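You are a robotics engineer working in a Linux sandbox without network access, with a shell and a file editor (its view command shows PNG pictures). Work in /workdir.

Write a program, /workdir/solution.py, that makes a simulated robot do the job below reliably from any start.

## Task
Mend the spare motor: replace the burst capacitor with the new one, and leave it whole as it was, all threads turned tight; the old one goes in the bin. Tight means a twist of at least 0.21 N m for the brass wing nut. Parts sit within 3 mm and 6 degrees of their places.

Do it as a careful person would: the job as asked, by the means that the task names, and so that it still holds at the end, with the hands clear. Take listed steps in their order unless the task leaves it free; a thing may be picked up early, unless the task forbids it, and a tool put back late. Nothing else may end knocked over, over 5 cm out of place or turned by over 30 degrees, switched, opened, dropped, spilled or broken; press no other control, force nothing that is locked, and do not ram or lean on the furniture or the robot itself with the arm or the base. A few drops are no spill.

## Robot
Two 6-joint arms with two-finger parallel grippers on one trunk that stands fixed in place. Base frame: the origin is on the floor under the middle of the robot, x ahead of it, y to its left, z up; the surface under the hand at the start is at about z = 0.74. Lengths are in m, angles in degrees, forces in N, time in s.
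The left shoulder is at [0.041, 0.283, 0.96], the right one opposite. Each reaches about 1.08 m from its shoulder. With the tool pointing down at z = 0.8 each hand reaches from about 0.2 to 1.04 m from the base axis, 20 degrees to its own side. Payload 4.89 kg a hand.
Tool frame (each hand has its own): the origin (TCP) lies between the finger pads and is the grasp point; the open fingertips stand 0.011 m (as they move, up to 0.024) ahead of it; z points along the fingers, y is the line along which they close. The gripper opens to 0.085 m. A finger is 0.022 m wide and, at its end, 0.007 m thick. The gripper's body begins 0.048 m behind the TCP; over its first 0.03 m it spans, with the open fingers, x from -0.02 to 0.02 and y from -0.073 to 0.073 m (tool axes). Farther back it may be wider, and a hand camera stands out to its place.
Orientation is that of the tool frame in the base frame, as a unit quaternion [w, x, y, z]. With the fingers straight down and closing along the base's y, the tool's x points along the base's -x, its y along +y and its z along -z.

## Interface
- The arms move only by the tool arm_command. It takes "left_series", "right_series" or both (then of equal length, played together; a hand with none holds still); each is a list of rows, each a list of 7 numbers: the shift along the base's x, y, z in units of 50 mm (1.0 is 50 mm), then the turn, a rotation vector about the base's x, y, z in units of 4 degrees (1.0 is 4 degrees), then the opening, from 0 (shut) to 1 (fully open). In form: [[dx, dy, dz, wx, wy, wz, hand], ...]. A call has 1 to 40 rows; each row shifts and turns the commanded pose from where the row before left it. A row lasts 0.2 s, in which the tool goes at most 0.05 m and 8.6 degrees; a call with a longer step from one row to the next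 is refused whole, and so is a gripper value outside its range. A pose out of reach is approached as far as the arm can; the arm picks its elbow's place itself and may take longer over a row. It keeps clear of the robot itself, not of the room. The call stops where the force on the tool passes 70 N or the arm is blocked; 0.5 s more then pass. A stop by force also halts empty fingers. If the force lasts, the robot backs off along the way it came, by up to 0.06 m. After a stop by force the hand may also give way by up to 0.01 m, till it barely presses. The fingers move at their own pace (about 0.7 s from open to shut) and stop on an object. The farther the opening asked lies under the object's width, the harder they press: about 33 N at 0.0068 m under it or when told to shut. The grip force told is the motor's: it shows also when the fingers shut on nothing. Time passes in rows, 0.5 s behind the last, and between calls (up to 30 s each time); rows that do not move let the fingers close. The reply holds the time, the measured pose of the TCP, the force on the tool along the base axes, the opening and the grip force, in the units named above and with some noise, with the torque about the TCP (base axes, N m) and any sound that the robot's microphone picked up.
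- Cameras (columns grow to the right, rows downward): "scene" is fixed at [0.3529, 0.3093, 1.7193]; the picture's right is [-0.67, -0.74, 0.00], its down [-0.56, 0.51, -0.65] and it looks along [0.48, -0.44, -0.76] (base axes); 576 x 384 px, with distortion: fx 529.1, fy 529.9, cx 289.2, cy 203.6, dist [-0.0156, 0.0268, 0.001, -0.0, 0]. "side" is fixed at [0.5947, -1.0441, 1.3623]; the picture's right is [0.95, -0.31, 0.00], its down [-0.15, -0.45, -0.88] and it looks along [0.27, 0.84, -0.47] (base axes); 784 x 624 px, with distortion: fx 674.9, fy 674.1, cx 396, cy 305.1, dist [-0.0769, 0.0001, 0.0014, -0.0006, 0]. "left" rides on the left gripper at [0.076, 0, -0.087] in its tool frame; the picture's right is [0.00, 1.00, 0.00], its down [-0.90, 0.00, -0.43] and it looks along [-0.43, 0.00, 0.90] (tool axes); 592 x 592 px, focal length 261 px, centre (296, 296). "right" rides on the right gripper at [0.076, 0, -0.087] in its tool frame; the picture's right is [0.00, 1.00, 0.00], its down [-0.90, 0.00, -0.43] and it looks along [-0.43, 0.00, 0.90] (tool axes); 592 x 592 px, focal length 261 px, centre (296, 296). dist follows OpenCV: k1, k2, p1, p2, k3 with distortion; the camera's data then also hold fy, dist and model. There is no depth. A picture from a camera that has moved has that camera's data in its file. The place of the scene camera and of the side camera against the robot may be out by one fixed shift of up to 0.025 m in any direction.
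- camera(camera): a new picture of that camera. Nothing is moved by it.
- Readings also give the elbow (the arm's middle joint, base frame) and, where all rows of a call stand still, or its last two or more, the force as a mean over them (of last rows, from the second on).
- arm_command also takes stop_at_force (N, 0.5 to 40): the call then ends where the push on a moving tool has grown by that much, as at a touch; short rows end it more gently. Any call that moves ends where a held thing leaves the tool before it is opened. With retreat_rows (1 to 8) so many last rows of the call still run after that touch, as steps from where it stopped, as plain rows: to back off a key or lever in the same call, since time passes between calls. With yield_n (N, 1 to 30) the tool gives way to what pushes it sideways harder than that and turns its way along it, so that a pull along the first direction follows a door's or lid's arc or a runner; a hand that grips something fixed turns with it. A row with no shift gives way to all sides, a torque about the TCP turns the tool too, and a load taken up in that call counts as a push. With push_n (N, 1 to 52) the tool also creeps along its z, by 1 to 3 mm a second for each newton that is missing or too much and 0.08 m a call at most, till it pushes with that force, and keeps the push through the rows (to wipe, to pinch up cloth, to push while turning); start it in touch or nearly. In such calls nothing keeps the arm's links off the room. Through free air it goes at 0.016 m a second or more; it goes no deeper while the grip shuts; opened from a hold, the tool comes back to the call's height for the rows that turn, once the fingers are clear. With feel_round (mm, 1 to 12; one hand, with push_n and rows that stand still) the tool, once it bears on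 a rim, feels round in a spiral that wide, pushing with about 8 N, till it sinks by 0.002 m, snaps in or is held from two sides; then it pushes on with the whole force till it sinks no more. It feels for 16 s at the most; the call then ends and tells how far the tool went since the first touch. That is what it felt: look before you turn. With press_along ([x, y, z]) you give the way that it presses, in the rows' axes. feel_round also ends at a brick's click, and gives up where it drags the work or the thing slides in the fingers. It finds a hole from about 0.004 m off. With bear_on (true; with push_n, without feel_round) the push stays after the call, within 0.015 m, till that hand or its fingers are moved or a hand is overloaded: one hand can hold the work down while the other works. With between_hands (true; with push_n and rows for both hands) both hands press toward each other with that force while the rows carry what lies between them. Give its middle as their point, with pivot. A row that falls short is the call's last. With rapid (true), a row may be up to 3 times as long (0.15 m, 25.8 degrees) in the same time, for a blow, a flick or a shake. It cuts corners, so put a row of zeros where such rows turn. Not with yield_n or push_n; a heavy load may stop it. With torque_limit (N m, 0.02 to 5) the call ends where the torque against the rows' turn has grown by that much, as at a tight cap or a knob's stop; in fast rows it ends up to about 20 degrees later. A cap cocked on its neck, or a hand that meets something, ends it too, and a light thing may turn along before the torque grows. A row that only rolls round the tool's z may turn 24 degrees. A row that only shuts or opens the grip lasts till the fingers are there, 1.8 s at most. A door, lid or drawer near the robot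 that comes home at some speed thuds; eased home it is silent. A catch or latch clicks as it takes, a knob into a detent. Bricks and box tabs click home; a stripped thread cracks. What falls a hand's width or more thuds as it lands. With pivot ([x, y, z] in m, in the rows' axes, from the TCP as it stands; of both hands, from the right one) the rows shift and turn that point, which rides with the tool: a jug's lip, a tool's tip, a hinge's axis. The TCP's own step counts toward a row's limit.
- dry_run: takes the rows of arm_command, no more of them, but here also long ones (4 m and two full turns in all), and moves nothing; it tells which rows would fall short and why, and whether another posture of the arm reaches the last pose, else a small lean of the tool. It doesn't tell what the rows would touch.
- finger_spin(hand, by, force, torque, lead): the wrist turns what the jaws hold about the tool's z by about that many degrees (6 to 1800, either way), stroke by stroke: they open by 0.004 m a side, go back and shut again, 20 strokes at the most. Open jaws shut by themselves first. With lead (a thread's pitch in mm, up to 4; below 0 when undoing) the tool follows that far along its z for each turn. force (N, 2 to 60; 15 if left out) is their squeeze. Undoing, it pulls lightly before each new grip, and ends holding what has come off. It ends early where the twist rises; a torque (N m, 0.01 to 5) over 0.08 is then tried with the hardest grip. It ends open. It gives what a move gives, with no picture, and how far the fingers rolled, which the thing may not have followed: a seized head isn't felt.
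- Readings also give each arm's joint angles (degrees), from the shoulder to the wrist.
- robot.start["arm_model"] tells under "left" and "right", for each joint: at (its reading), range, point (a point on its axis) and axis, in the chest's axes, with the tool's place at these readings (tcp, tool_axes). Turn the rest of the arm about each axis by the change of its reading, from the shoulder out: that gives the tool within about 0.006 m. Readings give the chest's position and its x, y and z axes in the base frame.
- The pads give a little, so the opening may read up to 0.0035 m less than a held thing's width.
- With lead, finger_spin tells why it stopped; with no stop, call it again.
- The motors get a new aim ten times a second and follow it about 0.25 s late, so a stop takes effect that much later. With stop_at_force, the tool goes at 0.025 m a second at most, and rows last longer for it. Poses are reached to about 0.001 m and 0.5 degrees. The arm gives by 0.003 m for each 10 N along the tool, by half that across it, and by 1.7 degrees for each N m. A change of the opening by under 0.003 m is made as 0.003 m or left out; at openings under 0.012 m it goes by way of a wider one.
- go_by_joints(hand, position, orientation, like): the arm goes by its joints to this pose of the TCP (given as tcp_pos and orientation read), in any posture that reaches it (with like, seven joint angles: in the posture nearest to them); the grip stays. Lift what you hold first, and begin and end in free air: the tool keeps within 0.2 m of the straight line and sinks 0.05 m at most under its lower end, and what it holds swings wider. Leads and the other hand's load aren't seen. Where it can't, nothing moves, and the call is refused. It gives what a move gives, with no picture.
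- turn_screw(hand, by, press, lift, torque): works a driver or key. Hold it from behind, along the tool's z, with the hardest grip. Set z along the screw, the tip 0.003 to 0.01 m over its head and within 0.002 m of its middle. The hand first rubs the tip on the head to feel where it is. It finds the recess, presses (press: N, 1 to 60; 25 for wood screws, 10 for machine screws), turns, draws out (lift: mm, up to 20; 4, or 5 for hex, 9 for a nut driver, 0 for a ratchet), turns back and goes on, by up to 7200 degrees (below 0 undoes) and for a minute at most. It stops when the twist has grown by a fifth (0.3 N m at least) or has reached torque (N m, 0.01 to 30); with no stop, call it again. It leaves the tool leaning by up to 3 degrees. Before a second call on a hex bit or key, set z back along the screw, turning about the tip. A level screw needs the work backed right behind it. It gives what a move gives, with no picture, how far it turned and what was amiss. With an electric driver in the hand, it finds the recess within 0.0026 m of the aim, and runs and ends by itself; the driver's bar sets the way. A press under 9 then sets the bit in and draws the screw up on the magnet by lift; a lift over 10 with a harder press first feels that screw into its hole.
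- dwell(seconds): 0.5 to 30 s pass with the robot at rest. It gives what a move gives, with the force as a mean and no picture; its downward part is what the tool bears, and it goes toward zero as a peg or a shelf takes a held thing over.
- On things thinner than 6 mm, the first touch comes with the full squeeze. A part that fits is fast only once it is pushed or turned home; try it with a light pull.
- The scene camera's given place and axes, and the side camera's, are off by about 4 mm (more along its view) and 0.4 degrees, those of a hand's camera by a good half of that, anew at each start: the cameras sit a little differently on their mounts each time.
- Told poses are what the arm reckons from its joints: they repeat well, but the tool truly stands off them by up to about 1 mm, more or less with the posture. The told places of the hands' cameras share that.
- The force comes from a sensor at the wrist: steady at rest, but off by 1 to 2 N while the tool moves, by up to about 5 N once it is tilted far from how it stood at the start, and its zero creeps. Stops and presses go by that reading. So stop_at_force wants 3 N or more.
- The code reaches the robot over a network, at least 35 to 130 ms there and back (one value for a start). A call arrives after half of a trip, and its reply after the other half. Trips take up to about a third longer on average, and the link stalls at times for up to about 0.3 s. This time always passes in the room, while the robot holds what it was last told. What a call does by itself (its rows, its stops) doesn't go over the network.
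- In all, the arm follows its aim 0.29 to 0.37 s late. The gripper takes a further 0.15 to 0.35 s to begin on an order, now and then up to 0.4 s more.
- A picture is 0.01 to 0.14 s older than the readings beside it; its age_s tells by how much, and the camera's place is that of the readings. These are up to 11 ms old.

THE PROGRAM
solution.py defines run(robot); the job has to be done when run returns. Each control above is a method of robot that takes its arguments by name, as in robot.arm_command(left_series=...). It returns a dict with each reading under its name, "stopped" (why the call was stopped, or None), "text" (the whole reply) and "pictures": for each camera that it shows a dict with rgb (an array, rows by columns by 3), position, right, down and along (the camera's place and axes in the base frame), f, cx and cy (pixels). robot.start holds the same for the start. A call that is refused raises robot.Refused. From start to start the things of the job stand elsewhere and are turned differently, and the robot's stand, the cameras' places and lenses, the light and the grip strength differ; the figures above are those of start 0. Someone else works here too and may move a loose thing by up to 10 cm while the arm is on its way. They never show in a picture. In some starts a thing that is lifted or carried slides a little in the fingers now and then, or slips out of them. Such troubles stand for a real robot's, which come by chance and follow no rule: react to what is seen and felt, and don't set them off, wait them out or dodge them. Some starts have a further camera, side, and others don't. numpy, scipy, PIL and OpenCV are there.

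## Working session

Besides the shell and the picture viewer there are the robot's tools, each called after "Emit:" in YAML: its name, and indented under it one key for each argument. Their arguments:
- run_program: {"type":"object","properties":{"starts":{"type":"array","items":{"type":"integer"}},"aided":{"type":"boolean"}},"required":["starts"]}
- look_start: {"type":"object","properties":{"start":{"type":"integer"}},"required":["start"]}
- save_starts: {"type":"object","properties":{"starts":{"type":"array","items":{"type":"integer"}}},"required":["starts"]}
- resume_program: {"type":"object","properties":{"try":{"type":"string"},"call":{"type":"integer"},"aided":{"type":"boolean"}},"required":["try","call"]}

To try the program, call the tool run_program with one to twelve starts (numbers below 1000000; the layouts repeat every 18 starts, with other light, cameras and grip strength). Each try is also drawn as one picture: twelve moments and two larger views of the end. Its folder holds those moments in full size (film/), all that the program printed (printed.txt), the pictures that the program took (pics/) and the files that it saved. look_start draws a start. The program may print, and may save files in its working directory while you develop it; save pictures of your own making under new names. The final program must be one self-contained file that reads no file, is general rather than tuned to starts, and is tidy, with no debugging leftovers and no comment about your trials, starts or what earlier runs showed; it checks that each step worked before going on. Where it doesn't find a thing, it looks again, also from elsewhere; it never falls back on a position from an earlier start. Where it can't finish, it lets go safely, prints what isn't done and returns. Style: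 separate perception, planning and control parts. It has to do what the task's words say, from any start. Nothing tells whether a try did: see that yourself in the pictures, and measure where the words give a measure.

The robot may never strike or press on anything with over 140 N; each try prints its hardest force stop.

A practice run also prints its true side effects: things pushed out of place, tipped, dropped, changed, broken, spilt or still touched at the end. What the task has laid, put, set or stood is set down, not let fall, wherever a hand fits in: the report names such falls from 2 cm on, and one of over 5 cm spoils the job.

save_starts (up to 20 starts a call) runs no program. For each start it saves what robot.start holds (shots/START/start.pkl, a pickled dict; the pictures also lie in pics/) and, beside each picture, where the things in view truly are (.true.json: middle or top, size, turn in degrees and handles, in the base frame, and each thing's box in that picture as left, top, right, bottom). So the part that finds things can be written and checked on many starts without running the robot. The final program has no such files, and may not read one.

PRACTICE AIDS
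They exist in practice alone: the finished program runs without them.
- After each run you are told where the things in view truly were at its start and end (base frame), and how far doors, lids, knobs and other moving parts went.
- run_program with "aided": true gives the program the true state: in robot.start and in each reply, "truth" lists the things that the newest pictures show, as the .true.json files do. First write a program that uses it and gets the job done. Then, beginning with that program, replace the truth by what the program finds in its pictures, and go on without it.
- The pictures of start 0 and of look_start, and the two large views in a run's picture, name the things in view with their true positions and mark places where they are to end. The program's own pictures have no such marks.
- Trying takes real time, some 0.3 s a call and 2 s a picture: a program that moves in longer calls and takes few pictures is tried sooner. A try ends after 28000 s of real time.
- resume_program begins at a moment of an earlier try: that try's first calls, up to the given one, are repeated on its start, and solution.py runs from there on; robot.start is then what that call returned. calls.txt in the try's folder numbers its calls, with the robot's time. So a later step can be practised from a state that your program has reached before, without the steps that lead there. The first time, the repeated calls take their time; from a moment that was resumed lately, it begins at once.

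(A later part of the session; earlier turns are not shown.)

```bash
cd /workdir && cat src/e_plan.py
```

```text
# ======================================================================================
# Planning: reach, clearance, grasps and places
# ======================================================================================

FULL_OPENING = 0.085


class Reach:
    """What one arm can reach, from its joint model."""

    def __init__(self, start, side):
        model = start["arm_model"][side]
        point, axis, tcp = np.array(model["point"]), np.array(model["axis"]), np.array(model["tcp"])
        across = axis[1] * np.sign(axis[1][1])
        in_plane = np.eye(3) - np.outer(across, across)
        self.shoulder = np.array(start["chest position"]) + (*point[0][:2], point[1][2])
        self.span = sum(np.linalg.norm(in_plane @ (point[b] - point[a])) for a, b in ((1, 3), (3, 4)))
        back = ((tcp - point[5]) @ axis[6]) * axis[6]
        wrist, self.tool_length = tcp - back, np.linalg.norm(back)
        self.sideways = (wrist - point[0]) @ across
        self.wrist_length = np.linalg.norm(in_plane @ (wrist - point[4]))

    def bearing(self, tool):
        """The direction in which the arm stretches; the wrist's roll is counted from it."""
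        wrist = place(tool) - self.tool_length * tool[:3, 2] - self.shoulder
        return np.degrees(np.arctan2(wrist[1], wrist[0]) - np.arcsin(self.sideways / np.hypot(*wrist[:2])))

    def wrist_joints(self, tool):
        """The places of the wrist's three housings, from the forearm to the hand."""
        left = spin(z=self.bearing(tool))[:3, 1]
        outward = np.cross(tool[:3, 2], left)
        last = place(tool) - self.tool_length * tool[:3, 2]
        middle = last - self.wrist_length * outward / np.linalg.norm(outward)
        return np.array([middle - self.sideways * left, middle, last])

    def spare(self, tool):
        """How much farther the arm could stretch."""
        return self.span - np.linalg.norm(self.wrist_joints(tool)[0] - self.shoulder)

    def wrist_room(self, poses, obstacles):
        """How clear the wrist keeps of the obstacles; 1 is clear enough."""
        return clearance(np.vstack([self.wrist_joints(tool) for tool in poses]), [np.eye(4)], obstacles) / 0.06

    def roll(self, tool):
        return wrap(lean_and_yaw(tool)[1] - self.bearing(tool))

    def allows(self, tool, margin=2 * MM):
        """Whether a pose is in reach, with the camera well clear of the forearm."""
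        sideways = tool[:3, 2] @ spin(z=self.bearing(tool))[:3, 1]
        return self.spare(tool) >= margin and abs(self.roll(tool)) < 165 and abs(sideways) < 0.6

    def eased(self, tool, margin=4 * MM):
        """The pose, with the fingers leaning outward as far as it takes to reach it."""
        left = spin(z=self.bearing(tool))[:3, 1]
        for lean in range(0, 41):
            leaning = pose(place(tool), (spin(*(-lean * left)) @ tool)[:3, :3])
            if self.spare(leaning) >= margin:
                break
        return leaning

    def between(self, a, b, stride, turn):
        """Even steps from one pose to another, rolling the way that the wrist allows."""
        ends = [np.r_[place(p), lean_and_yaw(p)[0], self.bearing(p) + self.roll(p)] for p in (a, b)]
        way = ends[1] - ends[0]
        count = int(np.ceil(max(np.linalg.norm(way[:3]) / stride,
                                (np.linalg.norm(way[3:6]) + abs(way[6])) / turn, 1)))
        states = ends[0] + np.arange(1, count + 1)[:, None] / count * way
        return [pose(s[:3]) @ spin(*s[3:6]) @ spin(z=s[6]) @ FINGERS_DOWN for s in states]


def lean_and_yaw(tool):
    """A tool's orientation as a turn about the vertical and then a lean, a rotation vector."""
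    level = tool @ FINGERS_DOWN
    axis = np.cross([0, 0, 1], level[:3, 2])
    lean = axis / (np.linalg.norm(axis) + 1e-12) * tilt(level)
    return lean, heading(spin(*-lean) @ level)


def tool_down(xyz, yaw=0.0, lean=0.0):
    """Fingers down; at yaw 0 the camera is on the robot's side, and lean points them away from it."""
    return upright(xyz, yaw) @ spin(y=-lean) @ FINGERS_DOWN


def backed_off(tool, distance):
    """A tool's pose, drawn straight up, or back along the fingers if they lean far."""
    return raised(tool, distance) if tilt(tool) > 150 else tool @ shift(z=-distance)


def skin(blocks, step=9 * MM):
    """Points on the surfaces of some blocks."""
    points = []
    for block in blocks:
        axes = [np.linspace(a, b, int(np.ceil(abs(b - a) / step)) + 1) for a, b in zip(block.low, block.high)]
        grid = np.array(list(itertools.product(*axes)))
        if block.is_round:
            middle, radius = (block.low + block.high)[:2] / 2, (block.high - block.low)[0] / 2
            out = grid[:, :2] - middle
            grid[:, :2] = middle + out * np.minimum(1, radius / (np.linalg.norm(out, axis=1, keepdims=True) + 1e-9))
        points.append(grid[block.distance(grid) > -1e-6])
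    return np.vstack(points)


@functools.lru_cache(maxsize=None)
def hand_skin(opening):
    half, tip = opening / 2, finger_tip(opening)
    blocks = [Block((-0.02, -0.04, -0.08), (0.02, 0.04, -0.048)),
              Block.column(0.04, -0.2, -0.075),
              Block((-0.057, -0.02, -0.125), (-0.04, 0.02, -0.085)),
              Block((0.05, -0.025, -0.125), (0.1, 0.025, -0.07))]
    for side in (-1, 1):
        blocks += [Block((-0.011, side * half, tip - 0.038), (0.011, side * (half + 0.008), tip)),
                   Block((-0.008, side * half, tip - 0.038), (0.008, side * (half + 0.015), tip - 0.008)),
                   Block((-0.02, side * half, -0.05), (0.02, side * (half + 0.031), tip - 0.037)),
                   Block((-0.02, side * 0.04, -0.11), (0.02, side * (0.064 + 0.2 * half), -0.048))]
    return skin(blocks)


def clearance(points, poses, obstacles):
    """The least distance between a body, at any of some poses, and the obstacles; up to 6 cm."""
    world = np.vstack([apply(p, points) for p in poses])
    hull = corners(world.min(0), world.max(0))
    least = 0.06
    for where, block in obstacles:
        local = apply(inverse(where), hull)
        if np.maximum(local.min(0) - block.high, block.low - local.max(0)).max() < least:
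            least = min(least, block.distance(apply(inverse(where), world)).min())
    return least


class Bench:
    """Where everything is, as far as is known, and the plans that follow from that."""

    def __init__(self, unit, things):
        self.unit, self.things = unit, things
        self.free_table = None

    @property
    def table_z(self):
        return self.unit[2, 3]

    @property
    def ground(self):
        return [(self.unit, block) for block in GROUND]

    def obstacles(self, without=(), leads=True, ground=True):
        found = [(self.unit, block) for block in MOTOR_BLOCKS + (GROUND if ground else [])]
        if self.free_table:
            found.append((self.free_table.back @ spin(y=34), Block((0, -0.15, 0), (0.3, 0.34, 0.33))))
        for thing in self.things:
            if thing.pose is not None and thing not in without:
                found += [(thing.pose, block) for block in thing.part.blocks]
                if leads and thing.part is TERMINAL and not thing.at_home:
                    found.append((self.unit, lead_block(thing.side)))
        return found

    def surfaces(self, thing):
        """The level tops that a loose thing can rest on, as (pose, block) pairs."""
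        found = self.ground
        for other in self.things:
            if other.pose is not None and other is not thing and thing.part not in (HOOD, BIN):
                if other.part is BIN:
                    found.append((other.pose, Block((-0.07, -0.06, 0), (0.07, 0.06, BIN_FLOOR))))
                elif other.part is HOOD and thing.part is NUT:
                    found.append((other.pose, HOOD.blocks[0]))
                elif other.part is CAPACITOR and thing.part is TERMINAL and other.at_home:
                    found.append((other.pose, CAPACITOR.blocks[0]))
        return found

    def levels(self, thing, point, spans=(0, 0)):
        """The heights of the surfaces within these spans of a point, the highest first."""
        found = set()
        for where, block in self.surfaces(thing):
            local = apply(inverse(where), point)
            if block.distance(np.array([[*local[:2], block.high[2]]]))[0] <= np.hypot(*spans):
                found.add(where[2, 3] + block.high[2])
        return sorted(found, reverse=True) or [self.table_z]

    def has_room(self, thing, where):
        """Whether a pose is not taken by something else; the bin may have anything in it."""
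        without = self.things if thing.part is BIN else [thing]
        return clearance(middle_of(thing.look)[None], [where], self.obstacles(without, leads=False)) > 2 * MM

    def can_rest(self, thing, where, level):
        """Whether a pose on that level is free and has a surface under it."""
        return level in self.levels(thing, apply(where, middle_of(thing.look)), (5 * MM, 5 * MM)) and self.has_room(thing, where)

    def seat_is_open(self, thing):
        """Whether a thing has a seat, with nothing else on it."""
        return thing.home is not None and not any(
            other is not thing and other.at_home and gap(other.home, thing.home)[0] < 5 * MM for other in self.things)

    def viewpoint(self, reach, target, distance, yaw=0.0, aside=12.0):
        """A clear hand pose that shows the target from that far at least, by that angle off the fingers."""
        for farther in np.arange(0, 0.3, 0.015):
            tool = viewpoint(reach, target, distance + farther, yaw, aside)
            if clearance(hand_skin(FULL_OPENING), [tool], self.obstacles()) > 0.02:
                break
        return tool

    def route(self, reach, start, goal, opening, load=None):
        """Waypoints from one hovering pose to another: up, across and down, clear of everything."""
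        body, carried = hand_skin(round(opening, 3)), []
        if load:
            carried = [load.thing]
            body = np.vstack([body, apply(load.grip, skin(load.thing.part.blocks))])
        obstacles = self.obstacles(carried)
        front = -0.13 * self.unit[:3, 0]
        level = max(start[2, 3], goal[2, 3])
        rises, detours, options = np.arange(0, 0.2, 0.02), (0, 1), []
        if load and load.thing.part is TERMINAL:    # its lead holds it back
            rises, detours = rises[rises <= max(self.table_z + 0.19 - level, 0)], (0,)
        for rise, out, back in itertools.product(rises, detours, detours):
            first, last = (raised(p, level + rise - p[2, 3]) for p in (start, goal))
            stops = [first] + [shift(*front) @ first] * out + [shift(*front) @ last] * back + [last]
            stops = [start] + [reach.eased(p) for p in stops] + [goal]
            leaning = max(gap(stops[1], first)[1], gap(stops[-2], last)[1])
            options.append((rise + 0.07 * (out + back) + 0.004 * leaning, stops))
        at_ends = clearance(body, [start, goal], obstacles)
        best = (-1.0, None)
        for _, stops in sorted(options, key=lambda option: option[0]):
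            legs = [reach.between(a, b, 0.012, 8) for a, b in zip(stops, stops[1:])]
            across = sum(legs[1:-1], [stops[1]])
            score = min(clearance(body, across, obstacles) / 0.018, reach.wrist_room(across[::3], obstacles),
                        1 + (clearance(body, legs[0] + legs[-1], obstacles) - min(at_ends - MM, 0.012)) / 0.018)
            if score >= 1:
                return stops[1:]
            best = max(best, (score, stops[1:]), key=lambda option: option[0])
        if best[0] < 0.3:
            raise Trouble("no clear way for the hand")
        return best[1]

    def in_bin(self, where):
        """Whether a pose lies within the bin's walls."""
        return any((np.abs(apply(inverse(thing.pose), place(where))) < (0.075, 0.065, BIN_HEIGHT)).all()
                   for thing in self.things if thing.part is BIN and thing.pose is not None)

    def is_on_table(self, thing):
        """Whether a thing rests on the table, out of the way of the work on the unit."""
        outline = apply(thing.pose, thing.look.shape.corners)
        near = clearance(outline, [np.eye(4)], [(self.unit, block) for block in (BOARD, TERMINAL_ROOM)])
        return outline[:, 2].min() < self.table_z + 3 * MM and near > 0.01

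    def lift(self, thing, where):
        """How far a thing has to rise straight up from that pose to be free."""
        if thing.home is not None and np.hypot(*(where - thing.home)[:2, 3]) < 5 * MM:
            return max(thing.home[2, 3] + thing.part.depth + 6 * MM - where[2, 3], 0.0)
        return BIN_HEIGHT + 6 * MM if self.in_bin(where) else 0.02

    def grasp_cost(self, reach, thing, grasp, where):
        """How awkward it is to hold a thing so at that place, and to come and go."""
        tool, part = where @ grasp, thing.part
        ends = [tool, raised(tool, self.lift(thing, where))]
        if not reach.allows(ends[0]) or not reach.allows(ends[1], -MM):
            return np.inf
        body, way = hand_skin(part.opening), list(ends)
        if tilt(tool) <= 150:
            way += [backed_off(tool, 0.02), backed_off(tool, 0.04)]
        others = self.obstacles([thing] + [t for t in self.things if t.part is part is TERMINAL], ground=False)
        room, headroom = clearance(body, way, others), clearance(body, [tool], self.ground)
        if room < part.least_room or headroom < 0.5 * MM or reach.wrist_room(way, others + self.ground) < 1:
            return np.inf
        spare = min(reach.spare(p) for p in ends)
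        tightness = max(0, 0.015 - room) + max(0, 0.003 - headroom) + max(0, 0.015 - spare) + max(0, 0.15 - spare) / 50
        return tightness / MM + max(0, abs(reach.roll(tool)) - 100) / 20

    def choose_goal(self, reach, thing, grasp, goals, limit=np.inf):
        """The cost and pose of the goal that suits a grasp best. goals are (cost, pose) pairs."""
        best = (limit, None)
        for cost, goal in sorted(goals, key=lambda option: option[0]):
            if cost < best[0]:
                cost += self.grasp_cost(reach, thing, grasp, goal)
                if cost < best[0]:
                    best = (cost, goal)
        return best

    def choose_grasp(self, reaches, thing, goals):
        """The hand, the grasp and the goal that suit taking an upright thing best; None if none does."""
        where, best = gripped_pose(thing), (np.inf, None)
        for side, reach in reaches.items():
            for cost, grasp in thing.part.grasps():
                if cost < best[0]:
                    cost += self.grasp_cost(reach, thing, grasp, where)
                    extra, goal = self.choose_goal(reach, thing, grasp, goals, best[0] - cost)
                    if goal is not None:
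                        best = (cost + extra, (side, grasp, goal))
        return best[1]

    def choose_pinch(self, reaches, thing):
        """The hand and the grasp that get a thing best from how it lies to a free place; None if none does."""
        options = [(cost + min([np.inf] + [extra for extra, _ in releases(thing, grasp)]), grasp)
                   for cost, grasp in pinches(thing)]
        plans = []
        for cost, grasp in sorted(options, key=lambda option: option[0]):
            if np.isinf(cost) or len(plans) >= 40:
                break
            plans += [(cost + extra, side, grasp) for side, reach in reaches.items()
                      for extra in [self.grasp_cost(reach, thing, grasp, thing.pose)] if extra < np.inf]
        best = (np.inf, None)
        for cost, side, grasp in sorted(plans, key=lambda plan: plan[0])[:12]:
            release = min(extra for extra, _ in releases(thing, grasp))
            extra, where = self.free_place(reaches[side], thing, grasp, best[0] - cost + release)
            if where is not None:
                best = (cost - release + extra, (side, grasp))
        return best[1]

    def free_place(self, reach, thing, grasp, limit=np.inf):
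        """The cost and pose of the best place to leave a thing for a while, held with that grasp."""
        best = (limit, None)
        for cost, turn in releases(thing, grasp):
            if thing.part is TERMINAL:
                best = self.board_place(reach, thing, grasp, turn, cost, best)
                continue
            for yaw in (0, 45, -45, 90, -90, 135, -135):
                lie = spin(z=yaw - lean_and_yaw(turn @ grasp)[1]) @ turn
                awry = abs(yaw) + (thing.part is HOOD) * abs(wrap(heading(lie) - heading(thing.home)))
                top_to_unit = max(0, lie[:3, 2] @ self.unit[:3, 0]) * (tilt(lie) > 65)
                best = self.table_place(reach, thing, grasp, lie, cost + awry / 15 + 20 * top_to_unit, best)
        return best

    def table_place(self, reach, thing, grasp, turn, base_cost, best):
        """The cost and pose of the best place on the table for a thing turned so, if it beats the best so far."""
        outline, body = skin(thing.part.blocks), hand_skin(thing.part.opening)
        others = self.obstacles([thing], ground=False) + self.ground[1:]
        spots = apply(self.unit, grid((0.15, 0.36, 0), 0.012) + (-0.05, -0.06, 0))
        ways = np.linalg.norm(spots - place(thing.home), axis=1)
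        for k in np.argsort(ways):
            cost = base_cost + 60 * ways[k]
            if cost >= best[0]:
                break
            if self.free_table.room(spots[k:k + 1]) < 0.02:
                continue
            where = shift(*spots[k]) @ turn
            tool, border = where @ grasp, self.free_table.room(apply(where, outline))
            way = [tool, raised(tool, 0.05), backed_off(tool, 0.04)]
            cost += 2 * max(0, 0.04 - border) / MM
            if border < 0.012 or cost >= best[0] or not reach.allows(way[1], 0.02):
                continue
            room = clearance(outline, [where], others + [(self.unit, TERMINAL_ROOM)])
            cost += max(0, 0.045 - room) / MM
            if room > 0.012 and cost < best[0] and reach.wrist_room(way, others + self.ground) >= 1:
                hand_room = clearance(body, way, others)
                cost += max(0, 0.035 - hand_room) / MM
                if hand_room > 0.012 and cost < best[0]:
                    best = (cost, where)
        return best

    def board_place(self, reach, terminal, grasp, turn, base_cost, best):
        """As table_place, for a terminal. Its lead must not wind up, and lying it is best got at in front."""
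        spots = self.board_places(terminal, (15,))[-1:] if tilt(turn) > 65 else self.board_places(terminal, range(-60, 91, 15))
        goals = [(base_cost + cost, spot @ turn) for cost, spot in spots
                 if abs(reach.roll(spot @ turn @ grasp) - reach.roll(terminal.pose @ grasp)) < 180]
        return min(best, self.choose_goal(reach, terminal, grasp, goals, best[0]), key=lambda option: option[0])

    def board_places(self, terminal, twists=(0,)):
        """Where a terminal can stand on the board beside its post, twisted so far from how its lead wants it."""
        return [(cost + abs(twist) / 8, self.unit @ upright((x, terminal.side * 0.13, BOARD_TOP), terminal.side * (twist - 15)))
                for cost, x in ((0, 0.015), (3, 0.0), (8, -0.01), (20, -0.025)) for twist in twists]

    def lead_route(self, terminal, goal):
        """Poses that take a terminal to over a goal, passing behind the post as its lead does."""
        start, end = ((inverse(self.unit) @ p)[:2, 3] * (1, terminal.side) for p in (terminal.pose, goal))
        passes = [point for point in ((0.035, 0.03), (0.035, 0.09)) if (point[1] - start[1]) * (point[1] - end[1]) < 0]
        if not passes:
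            return []
        return [self.unit @ upright((x, terminal.side * out, TERMINAL_SEAT + np.interp(out, (0.09, 0.13), (0.035, 0.015))),
                                    terminal.side * np.interp(out, (0.03, 0.13), (0, -15)))
                for x, out in [start, *(passes if start[1] < end[1] else passes[::-1]), end]]

    def beneath(self, thing):
        """Where a thing comes to rest if it drops straight down."""
        if thing.at_home:
            return thing.home if thing.part is not NUT else thing.pose
        return upright((*place(thing.pose)[:2], self.levels(thing, place(thing.pose))[0]), heading(thing.pose))


def pinches(thing):
    """(cost, pose of the tool in the part's frame) for the ways to pinch a thing as it lies, with the jaws level."""
    part, where = thing.part, thing.pose
    if tilt(where) > 20:
        yaw, turns = np.degrees(np.arctan2(where[1, 2], where[0, 2])), (0, 180)
    else:
        yaw, turns = heading(where), (0, 180, 90, -90)
    ways = [(0, point, turn) for point in part.pinches for turn in turns]
    if part is NUT:     # it fits between the jaws whichever way they are turned
        ways += [(60 + abs(wrap(turn, 90)) / 3, middle_of(thing.look), turn) for turn in range(0, 360, 30) if turn not in turns]
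    body, own = hand_skin(part.opening), [(np.eye(4), block) for block in part.blocks]
    for (cost, point, turn), lean in itertools.product(ways, range(-70, 71, 10)):
        aim = inverse(where) @ tool_down(apply(where, point), yaw + turn, lean)
        for inset, aside in np.array(list(itertools.product((1.5, 3, 5, 8, 12), (0, 4, -4, 7, -7)))) * MM:
            grasp = aim @ shift(aside, 0, inset - finger_tip(0.6 * part.opening))
            if inset < 2 * part.bite and clearance(body, [grasp], own) > 2 * MM:
                shallow = max(0, 1 - min(inset, 0.011 - abs(aside)) / part.bite)
                yield cost + 12 * shallow + max(0, abs(lean) - 30) / 4, grasp


def releases(thing, grasp):
    """(cost, pose over the origin) for the ways to let go of a thing.

    It is nearly upright if the hand can lean that far, else on its side, and it may have a few
    millimetres to sink where the fingertips come down first.
    """
    angle, options = tilt(thing.pose), []
    for goal in [*range(0, thing.part.steady + 1, 5), 90, angle]:
        where = resting(thing.look, spin(*tipping_axis(thing.pose) * goal), (0, 0, 0))
        lean = 180 - tilt(where @ grasp)
        sink = max(0, MM - apply(where @ grasp, hand_skin(thing.part.opening))[:, 2].min())
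        if goal <= angle and lean < 72 and sink < 8 * MM:
            cost = goal / 3 + 30 * (goal > 65) + 20 * (65 < goal == angle) + max(0, lean - 40) / 4 + 4 * sink / MM
            options.append((cost, raised(where, sink)))
    return options


def gripped_pose(thing):
    """The pose that a thing takes when the jaws close on it: they straighten a leaning terminal."""
    if thing.part is not TERMINAL or thing.at_home or thing.has_fallen:
        return thing.pose
    where, look = thing.pose, thing.look
    turn = pose(rot=where[:3, :3]) @ spin(y=np.degrees(np.arctan2(where[2, 0], where[2, 2])))
    level = apply(where, look.shape.corners)[:, 2].min()
    return resting(look, turn, (*apply(where, middle_of(look))[:2], level))


def has_slid(grip, load):
    """Whether a load lies notably otherwise in the fingers than with that grip."""
    point = (0, 0, load.thing.part.grip_height)
    return np.linalg.norm(apply(grip, point) - apply(load.grip, point)) > 2.5 * MM or tilt(inverse(grip) @ load.grip) > 4


def rest_pose(reach):
    return tool_down(reach.shoulder + (0.44, -0.09 * np.sign(reach.shoulder[1]), 0.16))


def bin_places(bin_pose):
    """Where a capacitor can stand in the bin, as (cost, pose) pairs."""
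    offsets = [(0, 0), (0.025, 0), (-0.025, 0), (0, 0.018), (0, -0.018)]
    return [(150 * np.hypot(x, y) + abs(yaw) / 90, upright(apply(bin_pose, (x, y, BIN_FLOOR)), yaw))
            for x, y in offsets for yaw in (0, 45, -45, 90, -90)]


def viewpoint(reach, target, distance, yaw, aside):
    """A hand pose that shows the target from that far, by that angle off the fingers."""
    tool = tool_down((0, 0, 0), yaw)
    for _ in range(4):
        camera = pose(rot=tool[:3, :3]) @ CAMERA_MOUNT @ spin(x=aside)
        tool = reach.eased(pose(target - apply(camera, (0, 0, distance)), tool[:3, :3]), 0.01)
    return tool
```

```bash
cd /workdir && cat src/f_hand.py src/g_work.py
```

```text
# ======================================================================================
# Control: one hand
# ======================================================================================

class Hand:
    """Moves one arm and keeps its latest readings."""

    def __init__(self, robot, side):
        self.robot, self.side = robot, side
        self.reach = Reach(robot.start, side)
        self.reading = robot.start
        self.aim = self.pose
        self.opening = FULL_OPENING
        self.mount = CAMERA_MOUNT
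        self.load = None
        self.heard = []

    @property
    def pose(self):
        w, x, y, z = self.reading[self.side + "_orientation"]
        return pose(self.reading[self.side + "_tcp_pos"], Rotation.from_quat([x, y, z, w]).as_matrix())

    @property
    def width(self):
        return self.reading[self.side + "_width"]

    @property
    def twist(self):
        return self.reading[self.side + "_moment"][2]

    @property
    def is_empty(self):
        """Whether the jaws have shut on nothing."""
        return self.width < MM

    def holds(self, part):
        return -3 * MM < self.width - part.width < 2 * MM

    def carry(self, thing, grip):
        self.load = Load(thing, grip)
        thing.pose = self.pose @ grip

    def tool_for(self, where):
        """The hand's pose that puts its load there."""
        return where @ inverse(self.load.grip)

    def look(self):
        picture = self.robot.camera(camera=self.side)["pictures"][self.side]
        axes = np.array([picture["right"], picture["down"], picture["along"]]).T
        turn = Rotation.from_matrix(axes @ CAMERA_MOUNT[:3, :3].T).as_matrix()
        return View(picture, pose(place(self.pose), turn), self.mount, self.width)

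    def play(self, steps, rest=0, **options):
        """Run through steps, one a row, then stand for some rows. Returns why it stopped, if it did.

        A step is a pose for the hand or an opening for the jaws.
        """
        steps = list(steps) + [None] * rest
        for start in range(0, len(steps), 40):
            stopped = self._command(steps[start:start + 40], **options)
            if stopped and "left the tool" in stopped:
                self._command([None] * 4)
            if self.load:
                self.carry(*self.load)
                if self.is_empty:
                    raise Trouble(f"the {self.load.thing.name} slipped out of the fingers")
            if stopped:
                return stopped
        return None

    def _command(self, steps, **options):
        rows = [self._row(step) for step in steps]
        self.reading = self.robot.arm_command(**{self.side + "_series": rows}, **options)
        self.heard += [text[6:].strip() for text in self.reading["text"].split("\n") if text.startswith("heard:")]
        if self.reading["stopped"] or "push_n" in options:
            self.aim = self.pose
        return self.reading["stopped"]

    def _row(self, step):
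        before = self.aim
        if isinstance(step, np.ndarray):
            self.aim = step
        elif step is not None:
            self.opening = step
        turn = Rotation.from_matrix(self.aim[:3, :3] @ before[:3, :3].T).as_rotvec(degrees=True)
        way = (place(self.aim) - place(before)) / 0.05
        return [float(value) for value in (*way, *turn / 4, self.opening / FULL_OPENING)]

    def move(self, *stops, stride=0.012, last_stride=None, rest=2, **options):
        """Go through some poses, by stride a row; last_stride is for the way to the last of them."""
        poses = [self.aim]
        for stop in stops:
            poses += self.reach.between(poses[-1], stop, last_stride if last_stride and stop is stops[-1] else stride, 8)
        return self.play(poses[1:], rest, **options)

    def go(self, *stops, **options):
        """As move, where nothing should stop the hand."""
        stopped = self.move(*stops, **options)
        if stopped:
            raise Trouble(f"the {self.side} hand was {stopped}")

    def creep(self, target, force=8.0):
        """Go gently to a pose close to other things, and take out what is left of the way."""
        self.go(target, stride=5 * MM, stop_at_force=force)
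        for _ in range(2):
            distance, angle = gap(self.pose, target)
            if distance < 0.7 * MM and angle < 0.5:
                break
            self.aim = self.pose
            self.go(target)

    def lower(self, depth, force=4.0):
        """Go straight down until something is touched; tells whether it was."""
        return bool(self.move(raised(self.aim, -depth), stride=3 * MM, rest=0, stop_at_force=force))

    def back_off(self):
        self.aim = self.pose
        self.go(backed_off(self.aim, 0.012), self.reach.eased(backed_off(self.aim, 0.04)), stop_at_force=25)

    def comes_free(self):
        """Whether the load follows a light pull; if it does not, the hand goes back."""
        level = self.pose[2, 3]
        self.move(raised(self.aim, 3 * MM))
        if self.pose[2, 3] - level > 2 * MM:
            return True
        self.play([raised(self.aim, -3 * MM)])
        return False

    def rolled(self, angle, rate=22.5, pitch=0.0):
        """The steps of a turn about the load's axis, counter-clockwise as seen from above."""
        count = int(np.ceil(abs(angle) / rate))
        axis = shift(*place(self.load.grip)[:2])
        return [raised(self.aim @ axis @ spin(z=-done) @ inverse(axis), done * pitch / 360)
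                for done in np.arange(1, count + 1) * angle / count]

    def press(self, force, feel=None):
        """Push straight down; with feel, search that far around for the way in."""
        options = {"feel_round": feel / MM} if feel else {}
        return self.play([], 3 if feel else 10, push_n=force, press_along=[0, 0, -1], **options)

    def set_jaws(self, opening):
        self.play([opening], 1)


# ======================================================================================
# Control: looking for things, taking and placing them
# ======================================================================================

class Worker:
    """Handles the things on the bench, with one hand at a time."""

    def __init__(self, robot):
        self.hands = {side: Hand(robot, side) for side in ("left", "right")}
        self.reaches = {side: hand.reach for side, hand in self.hands.items()}
        self.hand = self.hands["right"]
        self.bench = None

    # ---- getting about ----

    def use(self, side):
        """Make this the working hand, with the other one out of its way."""
        if side != self.hand.side:
            self.withdraw()
            self.hand = self.hands[side]
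        return self.hand

    def use_nearest(self, point):
        return self.use(max(self.reaches, key=lambda side: self.reaches[side].spare(tool_down(point))))

    def withdraw(self):
        goal = rest_pose(self.hand.reach)
        if gap(self.hand.pose, goal)[0] > 0.02:
            self.travel(goal)

    def travel(self, goal, opening=FULL_OPENING):
        """Take the hand, and its load if it has one, to a pose in free air."""
        hand = self.hand
        if gap(hand.aim, hand.pose)[0] > 1.2 * MM:
            hand.aim = hand.pose
        if self.bench is None:
            stops = [goal]
        elif hand.load:
            stops = self.bench.route(hand.reach, hand.aim, goal, hand.width, hand.load)
        else:
            stops = self.bench.route(hand.reach, hand.aim, goal, max(opening, hand.opening))
            hand.opening = opening
        hand.go(*stops, stride=0.025 if hand.load else 0.04, last_stride=0.012 if self.bench else None)

    # ---- looking ----

    def calibrate(self):
        """Measure how the camera sits on the working hand, against other backgrounds if need be."""
        for yaw in (30, -30, 0):
            mount = find_mount(self.hand.look())
            if mount is not None:
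                self.hand.mount = mount
                return
            self.travel(rest_pose(self.hand.reach) @ spin(z=yaw))

    def views_of(self, point, distance, yaws, aside=12.0):
        """Pictures of a point, with the hand turned to each of these yaws."""
        hand, views = self.use_nearest(point), []
        for yaw in yaws:
            self.travel((self.bench.viewpoint if self.bench else viewpoint)(hand.reach, point, distance, yaw, aside))
            views.append(hand.look())
        return views

    def overview(self, yaw=0.0):
        """Pictures of the table around the unit, from high up."""
        spots = ((-0.04, -0.27, 0), (-0.08, -0.08, 0), (-0.08, 0.16, 0), (-0.02, 0.32, 0))
        return [view for spot in apply(self.bench.unit, spots) for view in self.views_of(spot, 0.44, [yaw], 18)]

    def look_around(self, thing):
        """Find a thing roughly, anywhere on the table."""
        for yaw in (0, 60, -60):
            where = find(thing, self.overview(yaw), self.bench, place(self.bench.unit), (0.3, 0.55))
            if where is not None:
                return where
        raise Trouble(f"the {thing.name} is not to be seen")

    def examine(self, thing):
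        """Measure a thing's pose from close by; if it is not where it was, look farther afield."""
        for _ in range(3):
            if thing.pose is None:
                thing.pose = self.look_around(thing)
            top = apply(thing.pose, middle_of(thing.look)) + (0, 0, 0.4 * thing.part.blocks[0].high[2])
            yaws = (-70 * thing.side, 0) if thing.part is TERMINAL else (60, -60)
            views = self.views_of(top, 0.19, yaws, 0 if thing.part is NUT and thing.at_home else 12)
            where = find(thing, views, self.bench, top, (0.015, 0.015))
            if where is not None:
                thing.pose = where
                return self.tell_sides_apart(thing)
            where = find(thing, views, self.bench, top, (0.13, 0.13))
            thing.pose = self.look_around(thing) if where is None else where
        raise Trouble(f"the {thing.name} does not show clearly")

    def tell_sides_apart(self, thing):
        """If a loose thing has its mark on a side, look at that side to learn which way round it is."""
        mark = thing.look.mark
        if mark is None or thing.at_home:
            return
        x, y, z = thing.pose[:3, :3] @ mark.normal
        if abs(z) < 0.4:
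            yaw = wrap(np.degrees(np.arctan2(y, x)), 180)
            view, = self.views_of(apply(thing.pose, middle_of(thing.look)), 0.22, [yaw], -6)
            thing.pose = turned_to_mark(thing.look, view, thing.pose)

    def check_seated(self, thing):
        self.examine(thing)
        if not thing.is_seated:
            raise Trouble(f"the {thing.name} is not down on its seat")

    # ---- taking ----

    def take(self, thing, goals):
        """Grip a thing so that it can go to one of the goals, (cost, pose) pairs. Returns that goal."""
        plan = self.bench.choose_grasp(self.reaches, thing, goals)
        if plan is None:
            raise Trouble(f"no hand can take the {thing.name} there")
        side, grasp, goal = plan
        self.grip(thing, side, grasp, lambda hand: hand.holds(thing.part))
        return goal

    def grip(self, thing, side, grasp, has_it):
        """Close a hand on a thing, after a last look from just above it."""
        hand, part = self.use(side), thing.part
        self.travel(hand.reach.eased(backed_off(gripped_pose(thing) @ grasp, part.hover)), part.opening)
        thing.astray = True
        if not (thing.at_home and part in (TERMINAL, CAPACITOR)):
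            seen = adjusted(thing, [hand.look()], 4 * MM, 6)
            if seen is None:
                raise Trouble(f"the {thing.name} is not where it was")
            thing.pose = seen
        where = gripped_pose(thing)
        hand.go(hand.reach.eased(backed_off(where @ grasp, 0.02), 2 * MM))
        hand.creep(where @ grasp, 6)
        if clearance(hand_skin(part.opening), [where @ grasp], self.bench.ground) < 3 * MM:
            hand.lower(5 * MM)
        hand.set_jaws(0)
        if not has_it(hand):
            hand.set_jaws(part.opening)
            raise Trouble(f"the jaws missed the {thing.name}")
        grip = inverse(hand.pose) @ where
        hand.carry(thing, shift(y=-(grip @ grasp)[1, 3]) @ grip)
        thing.astray = False

    def lift(self):
        """Draw the load straight up until it is free."""
        hand, thing = self.hand, self.hand.load.thing
        goal = hand.reach.eased(raised(hand.aim, self.bench.lift(thing, thing.pose)), MM)
        for _ in range(3):
            hand.go(goal, stride=4 * MM)
            if goal[2, 3] - hand.pose[2, 3] < 3 * MM:
                return
            hand.aim = hand.pose
        raise Trouble(f"the {thing.name} does not come free")

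    # ---- placing ----

    def lead_over(self, route, goal):
        """Carry a terminal along a route for its lead, to a pose of the hand; if it is held askew, with the fingers down."""
        hand = self.hand
        if tilt(hand.load.grip) > 155 and gap(hand.pose, goal)[1] < 45:
            return hand.go(*(hand.reach.eased(hand.tool_for(where)) for where in route), goal)
        yaw = lean_and_yaw(hand.pose)[1]
        hand.go(*(hand.reach.eased(tool_down(apply(where, (0, 0, 0.036)), yaw)) for where in route))
        self.travel(goal)

    def bring(self, where, height):
        """Carry the load to that height over a pose. Returns a picture taken there."""
        hand, thing = self.hand, self.hand.load.thing
        above = hand.reach.eased(raised(hand.tool_for(where), height + 8 * MM))
        if thing.part is TERMINAL:
            self.lead_over(self.bench.lead_route(thing, where), above)
        else:
            self.travel(above)
        view, grip = hand.look(), hand.load.grip
        hand.carry(thing, held(hand.load, view))
        if has_slid(grip, hand.load) and np.isinf(self.bench.grasp_cost(hand.reach, thing, inverse(hand.load.grip), where)):
            raise Trouble(f"the {thing.name} slid in the fingers")
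        hand.creep(raised(hand.tool_for(where), height))
        return view

    def let_go(self):
        thing, self.hand.load = self.hand.load.thing, None
        self.hand.set_jaws(thing.part.opening)
        self.hand.back_off()

    def set_down(self, where):
        thing = self.hand.load.thing
        self.bring(where, 0.015)
        if not self.hand.lower(0.032):
            raise Trouble(f"the {thing.name} did not come down on its place")
        self.let_go()
        thing.pose, thing.astray = raised(thing.pose, where[2, 3] - thing.pose[2, 3]), tilt(where) > 1

    def park(self):
        """Set the load down on a free place, as nearly upright as the hand can turn it."""
        thing, grip = self.hand.load
        where = self.bench.free_place(self.hand.reach, thing, inverse(grip))[1]
        if where is None:
            raise Trouble(f"there is no free place for the {thing.name}")
        self.set_down(where)

    def move_aside(self, thing):
        """Take a thing as it lies, and park it."""
        plan = self.bench.choose_pinch(self.reaches, thing)
        if plan is None:
            raise Trouble(f"no hand can get at the {thing.name}")
        self.grip(thing, *plan, lambda hand: not hand.is_empty)
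        self.lift()
        self.park()

    def make_ready(self, thing, goals):
        """Examine a thing, and see to it that it stands where a hand can take it to one of the goals."""
        for _ in range(5):
            self.examine(thing)
            if thing.at_home or not thing.has_fallen and self.bench.choose_grasp(self.reaches, thing, goals):
                return
            self.move_aside(thing)
        raise Trouble(f"the {thing.name} does not stay upright")

    def insert(self, seat, force, turns=(0, 0, 0)):
        """Lower the load onto its seat, feeling for the way in; each new try is turned as given."""
        hand, thing = self.hand, self.hand.load.thing
        for turn in turns:
            self.lift()
            self.bring(seat @ spin(z=turn), thing.part.depth + 5 * MM)
            hand.lower(thing.height + 3 * MM, force)
            if not thing.has_entered:
                hand.press(8, feel=4 * MM)
                hand.lower(thing.height + 3 * MM, force)
            if thing.has_entered:
                return
        raise Trouble(f"the {thing.name} did not find its seat")

    # ---- after a trouble ----

    def recover(self):
        """Get the working hand empty and into free air, setting down what it still holds."""
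        hand = self.hand
        hand.aim = hand.pose
        if hand.load and hand.is_empty:
            thing, hand.load = hand.load.thing, None
            thing.pose, thing.astray = self.bench.beneath(thing), True
        if not hand.load:
            hand.back_off()
        elif hand.load.thing.has_entered:
            self.let_go()
        else:
            self.lift()
            hand.carry(hand.load.thing, held(hand.load, hand.look()))
            self.park()

    def leave(self):
        """Take the hand clear; a load that found no place is first lowered onto what is beneath it."""
        if self.hand.load and not self.hand.is_empty:
            self.hand.lower(self.hand.pose[2, 3] - self.bench.table_z)
            self.let_go()
        else:
            self.recover()
        self.withdraw()
```

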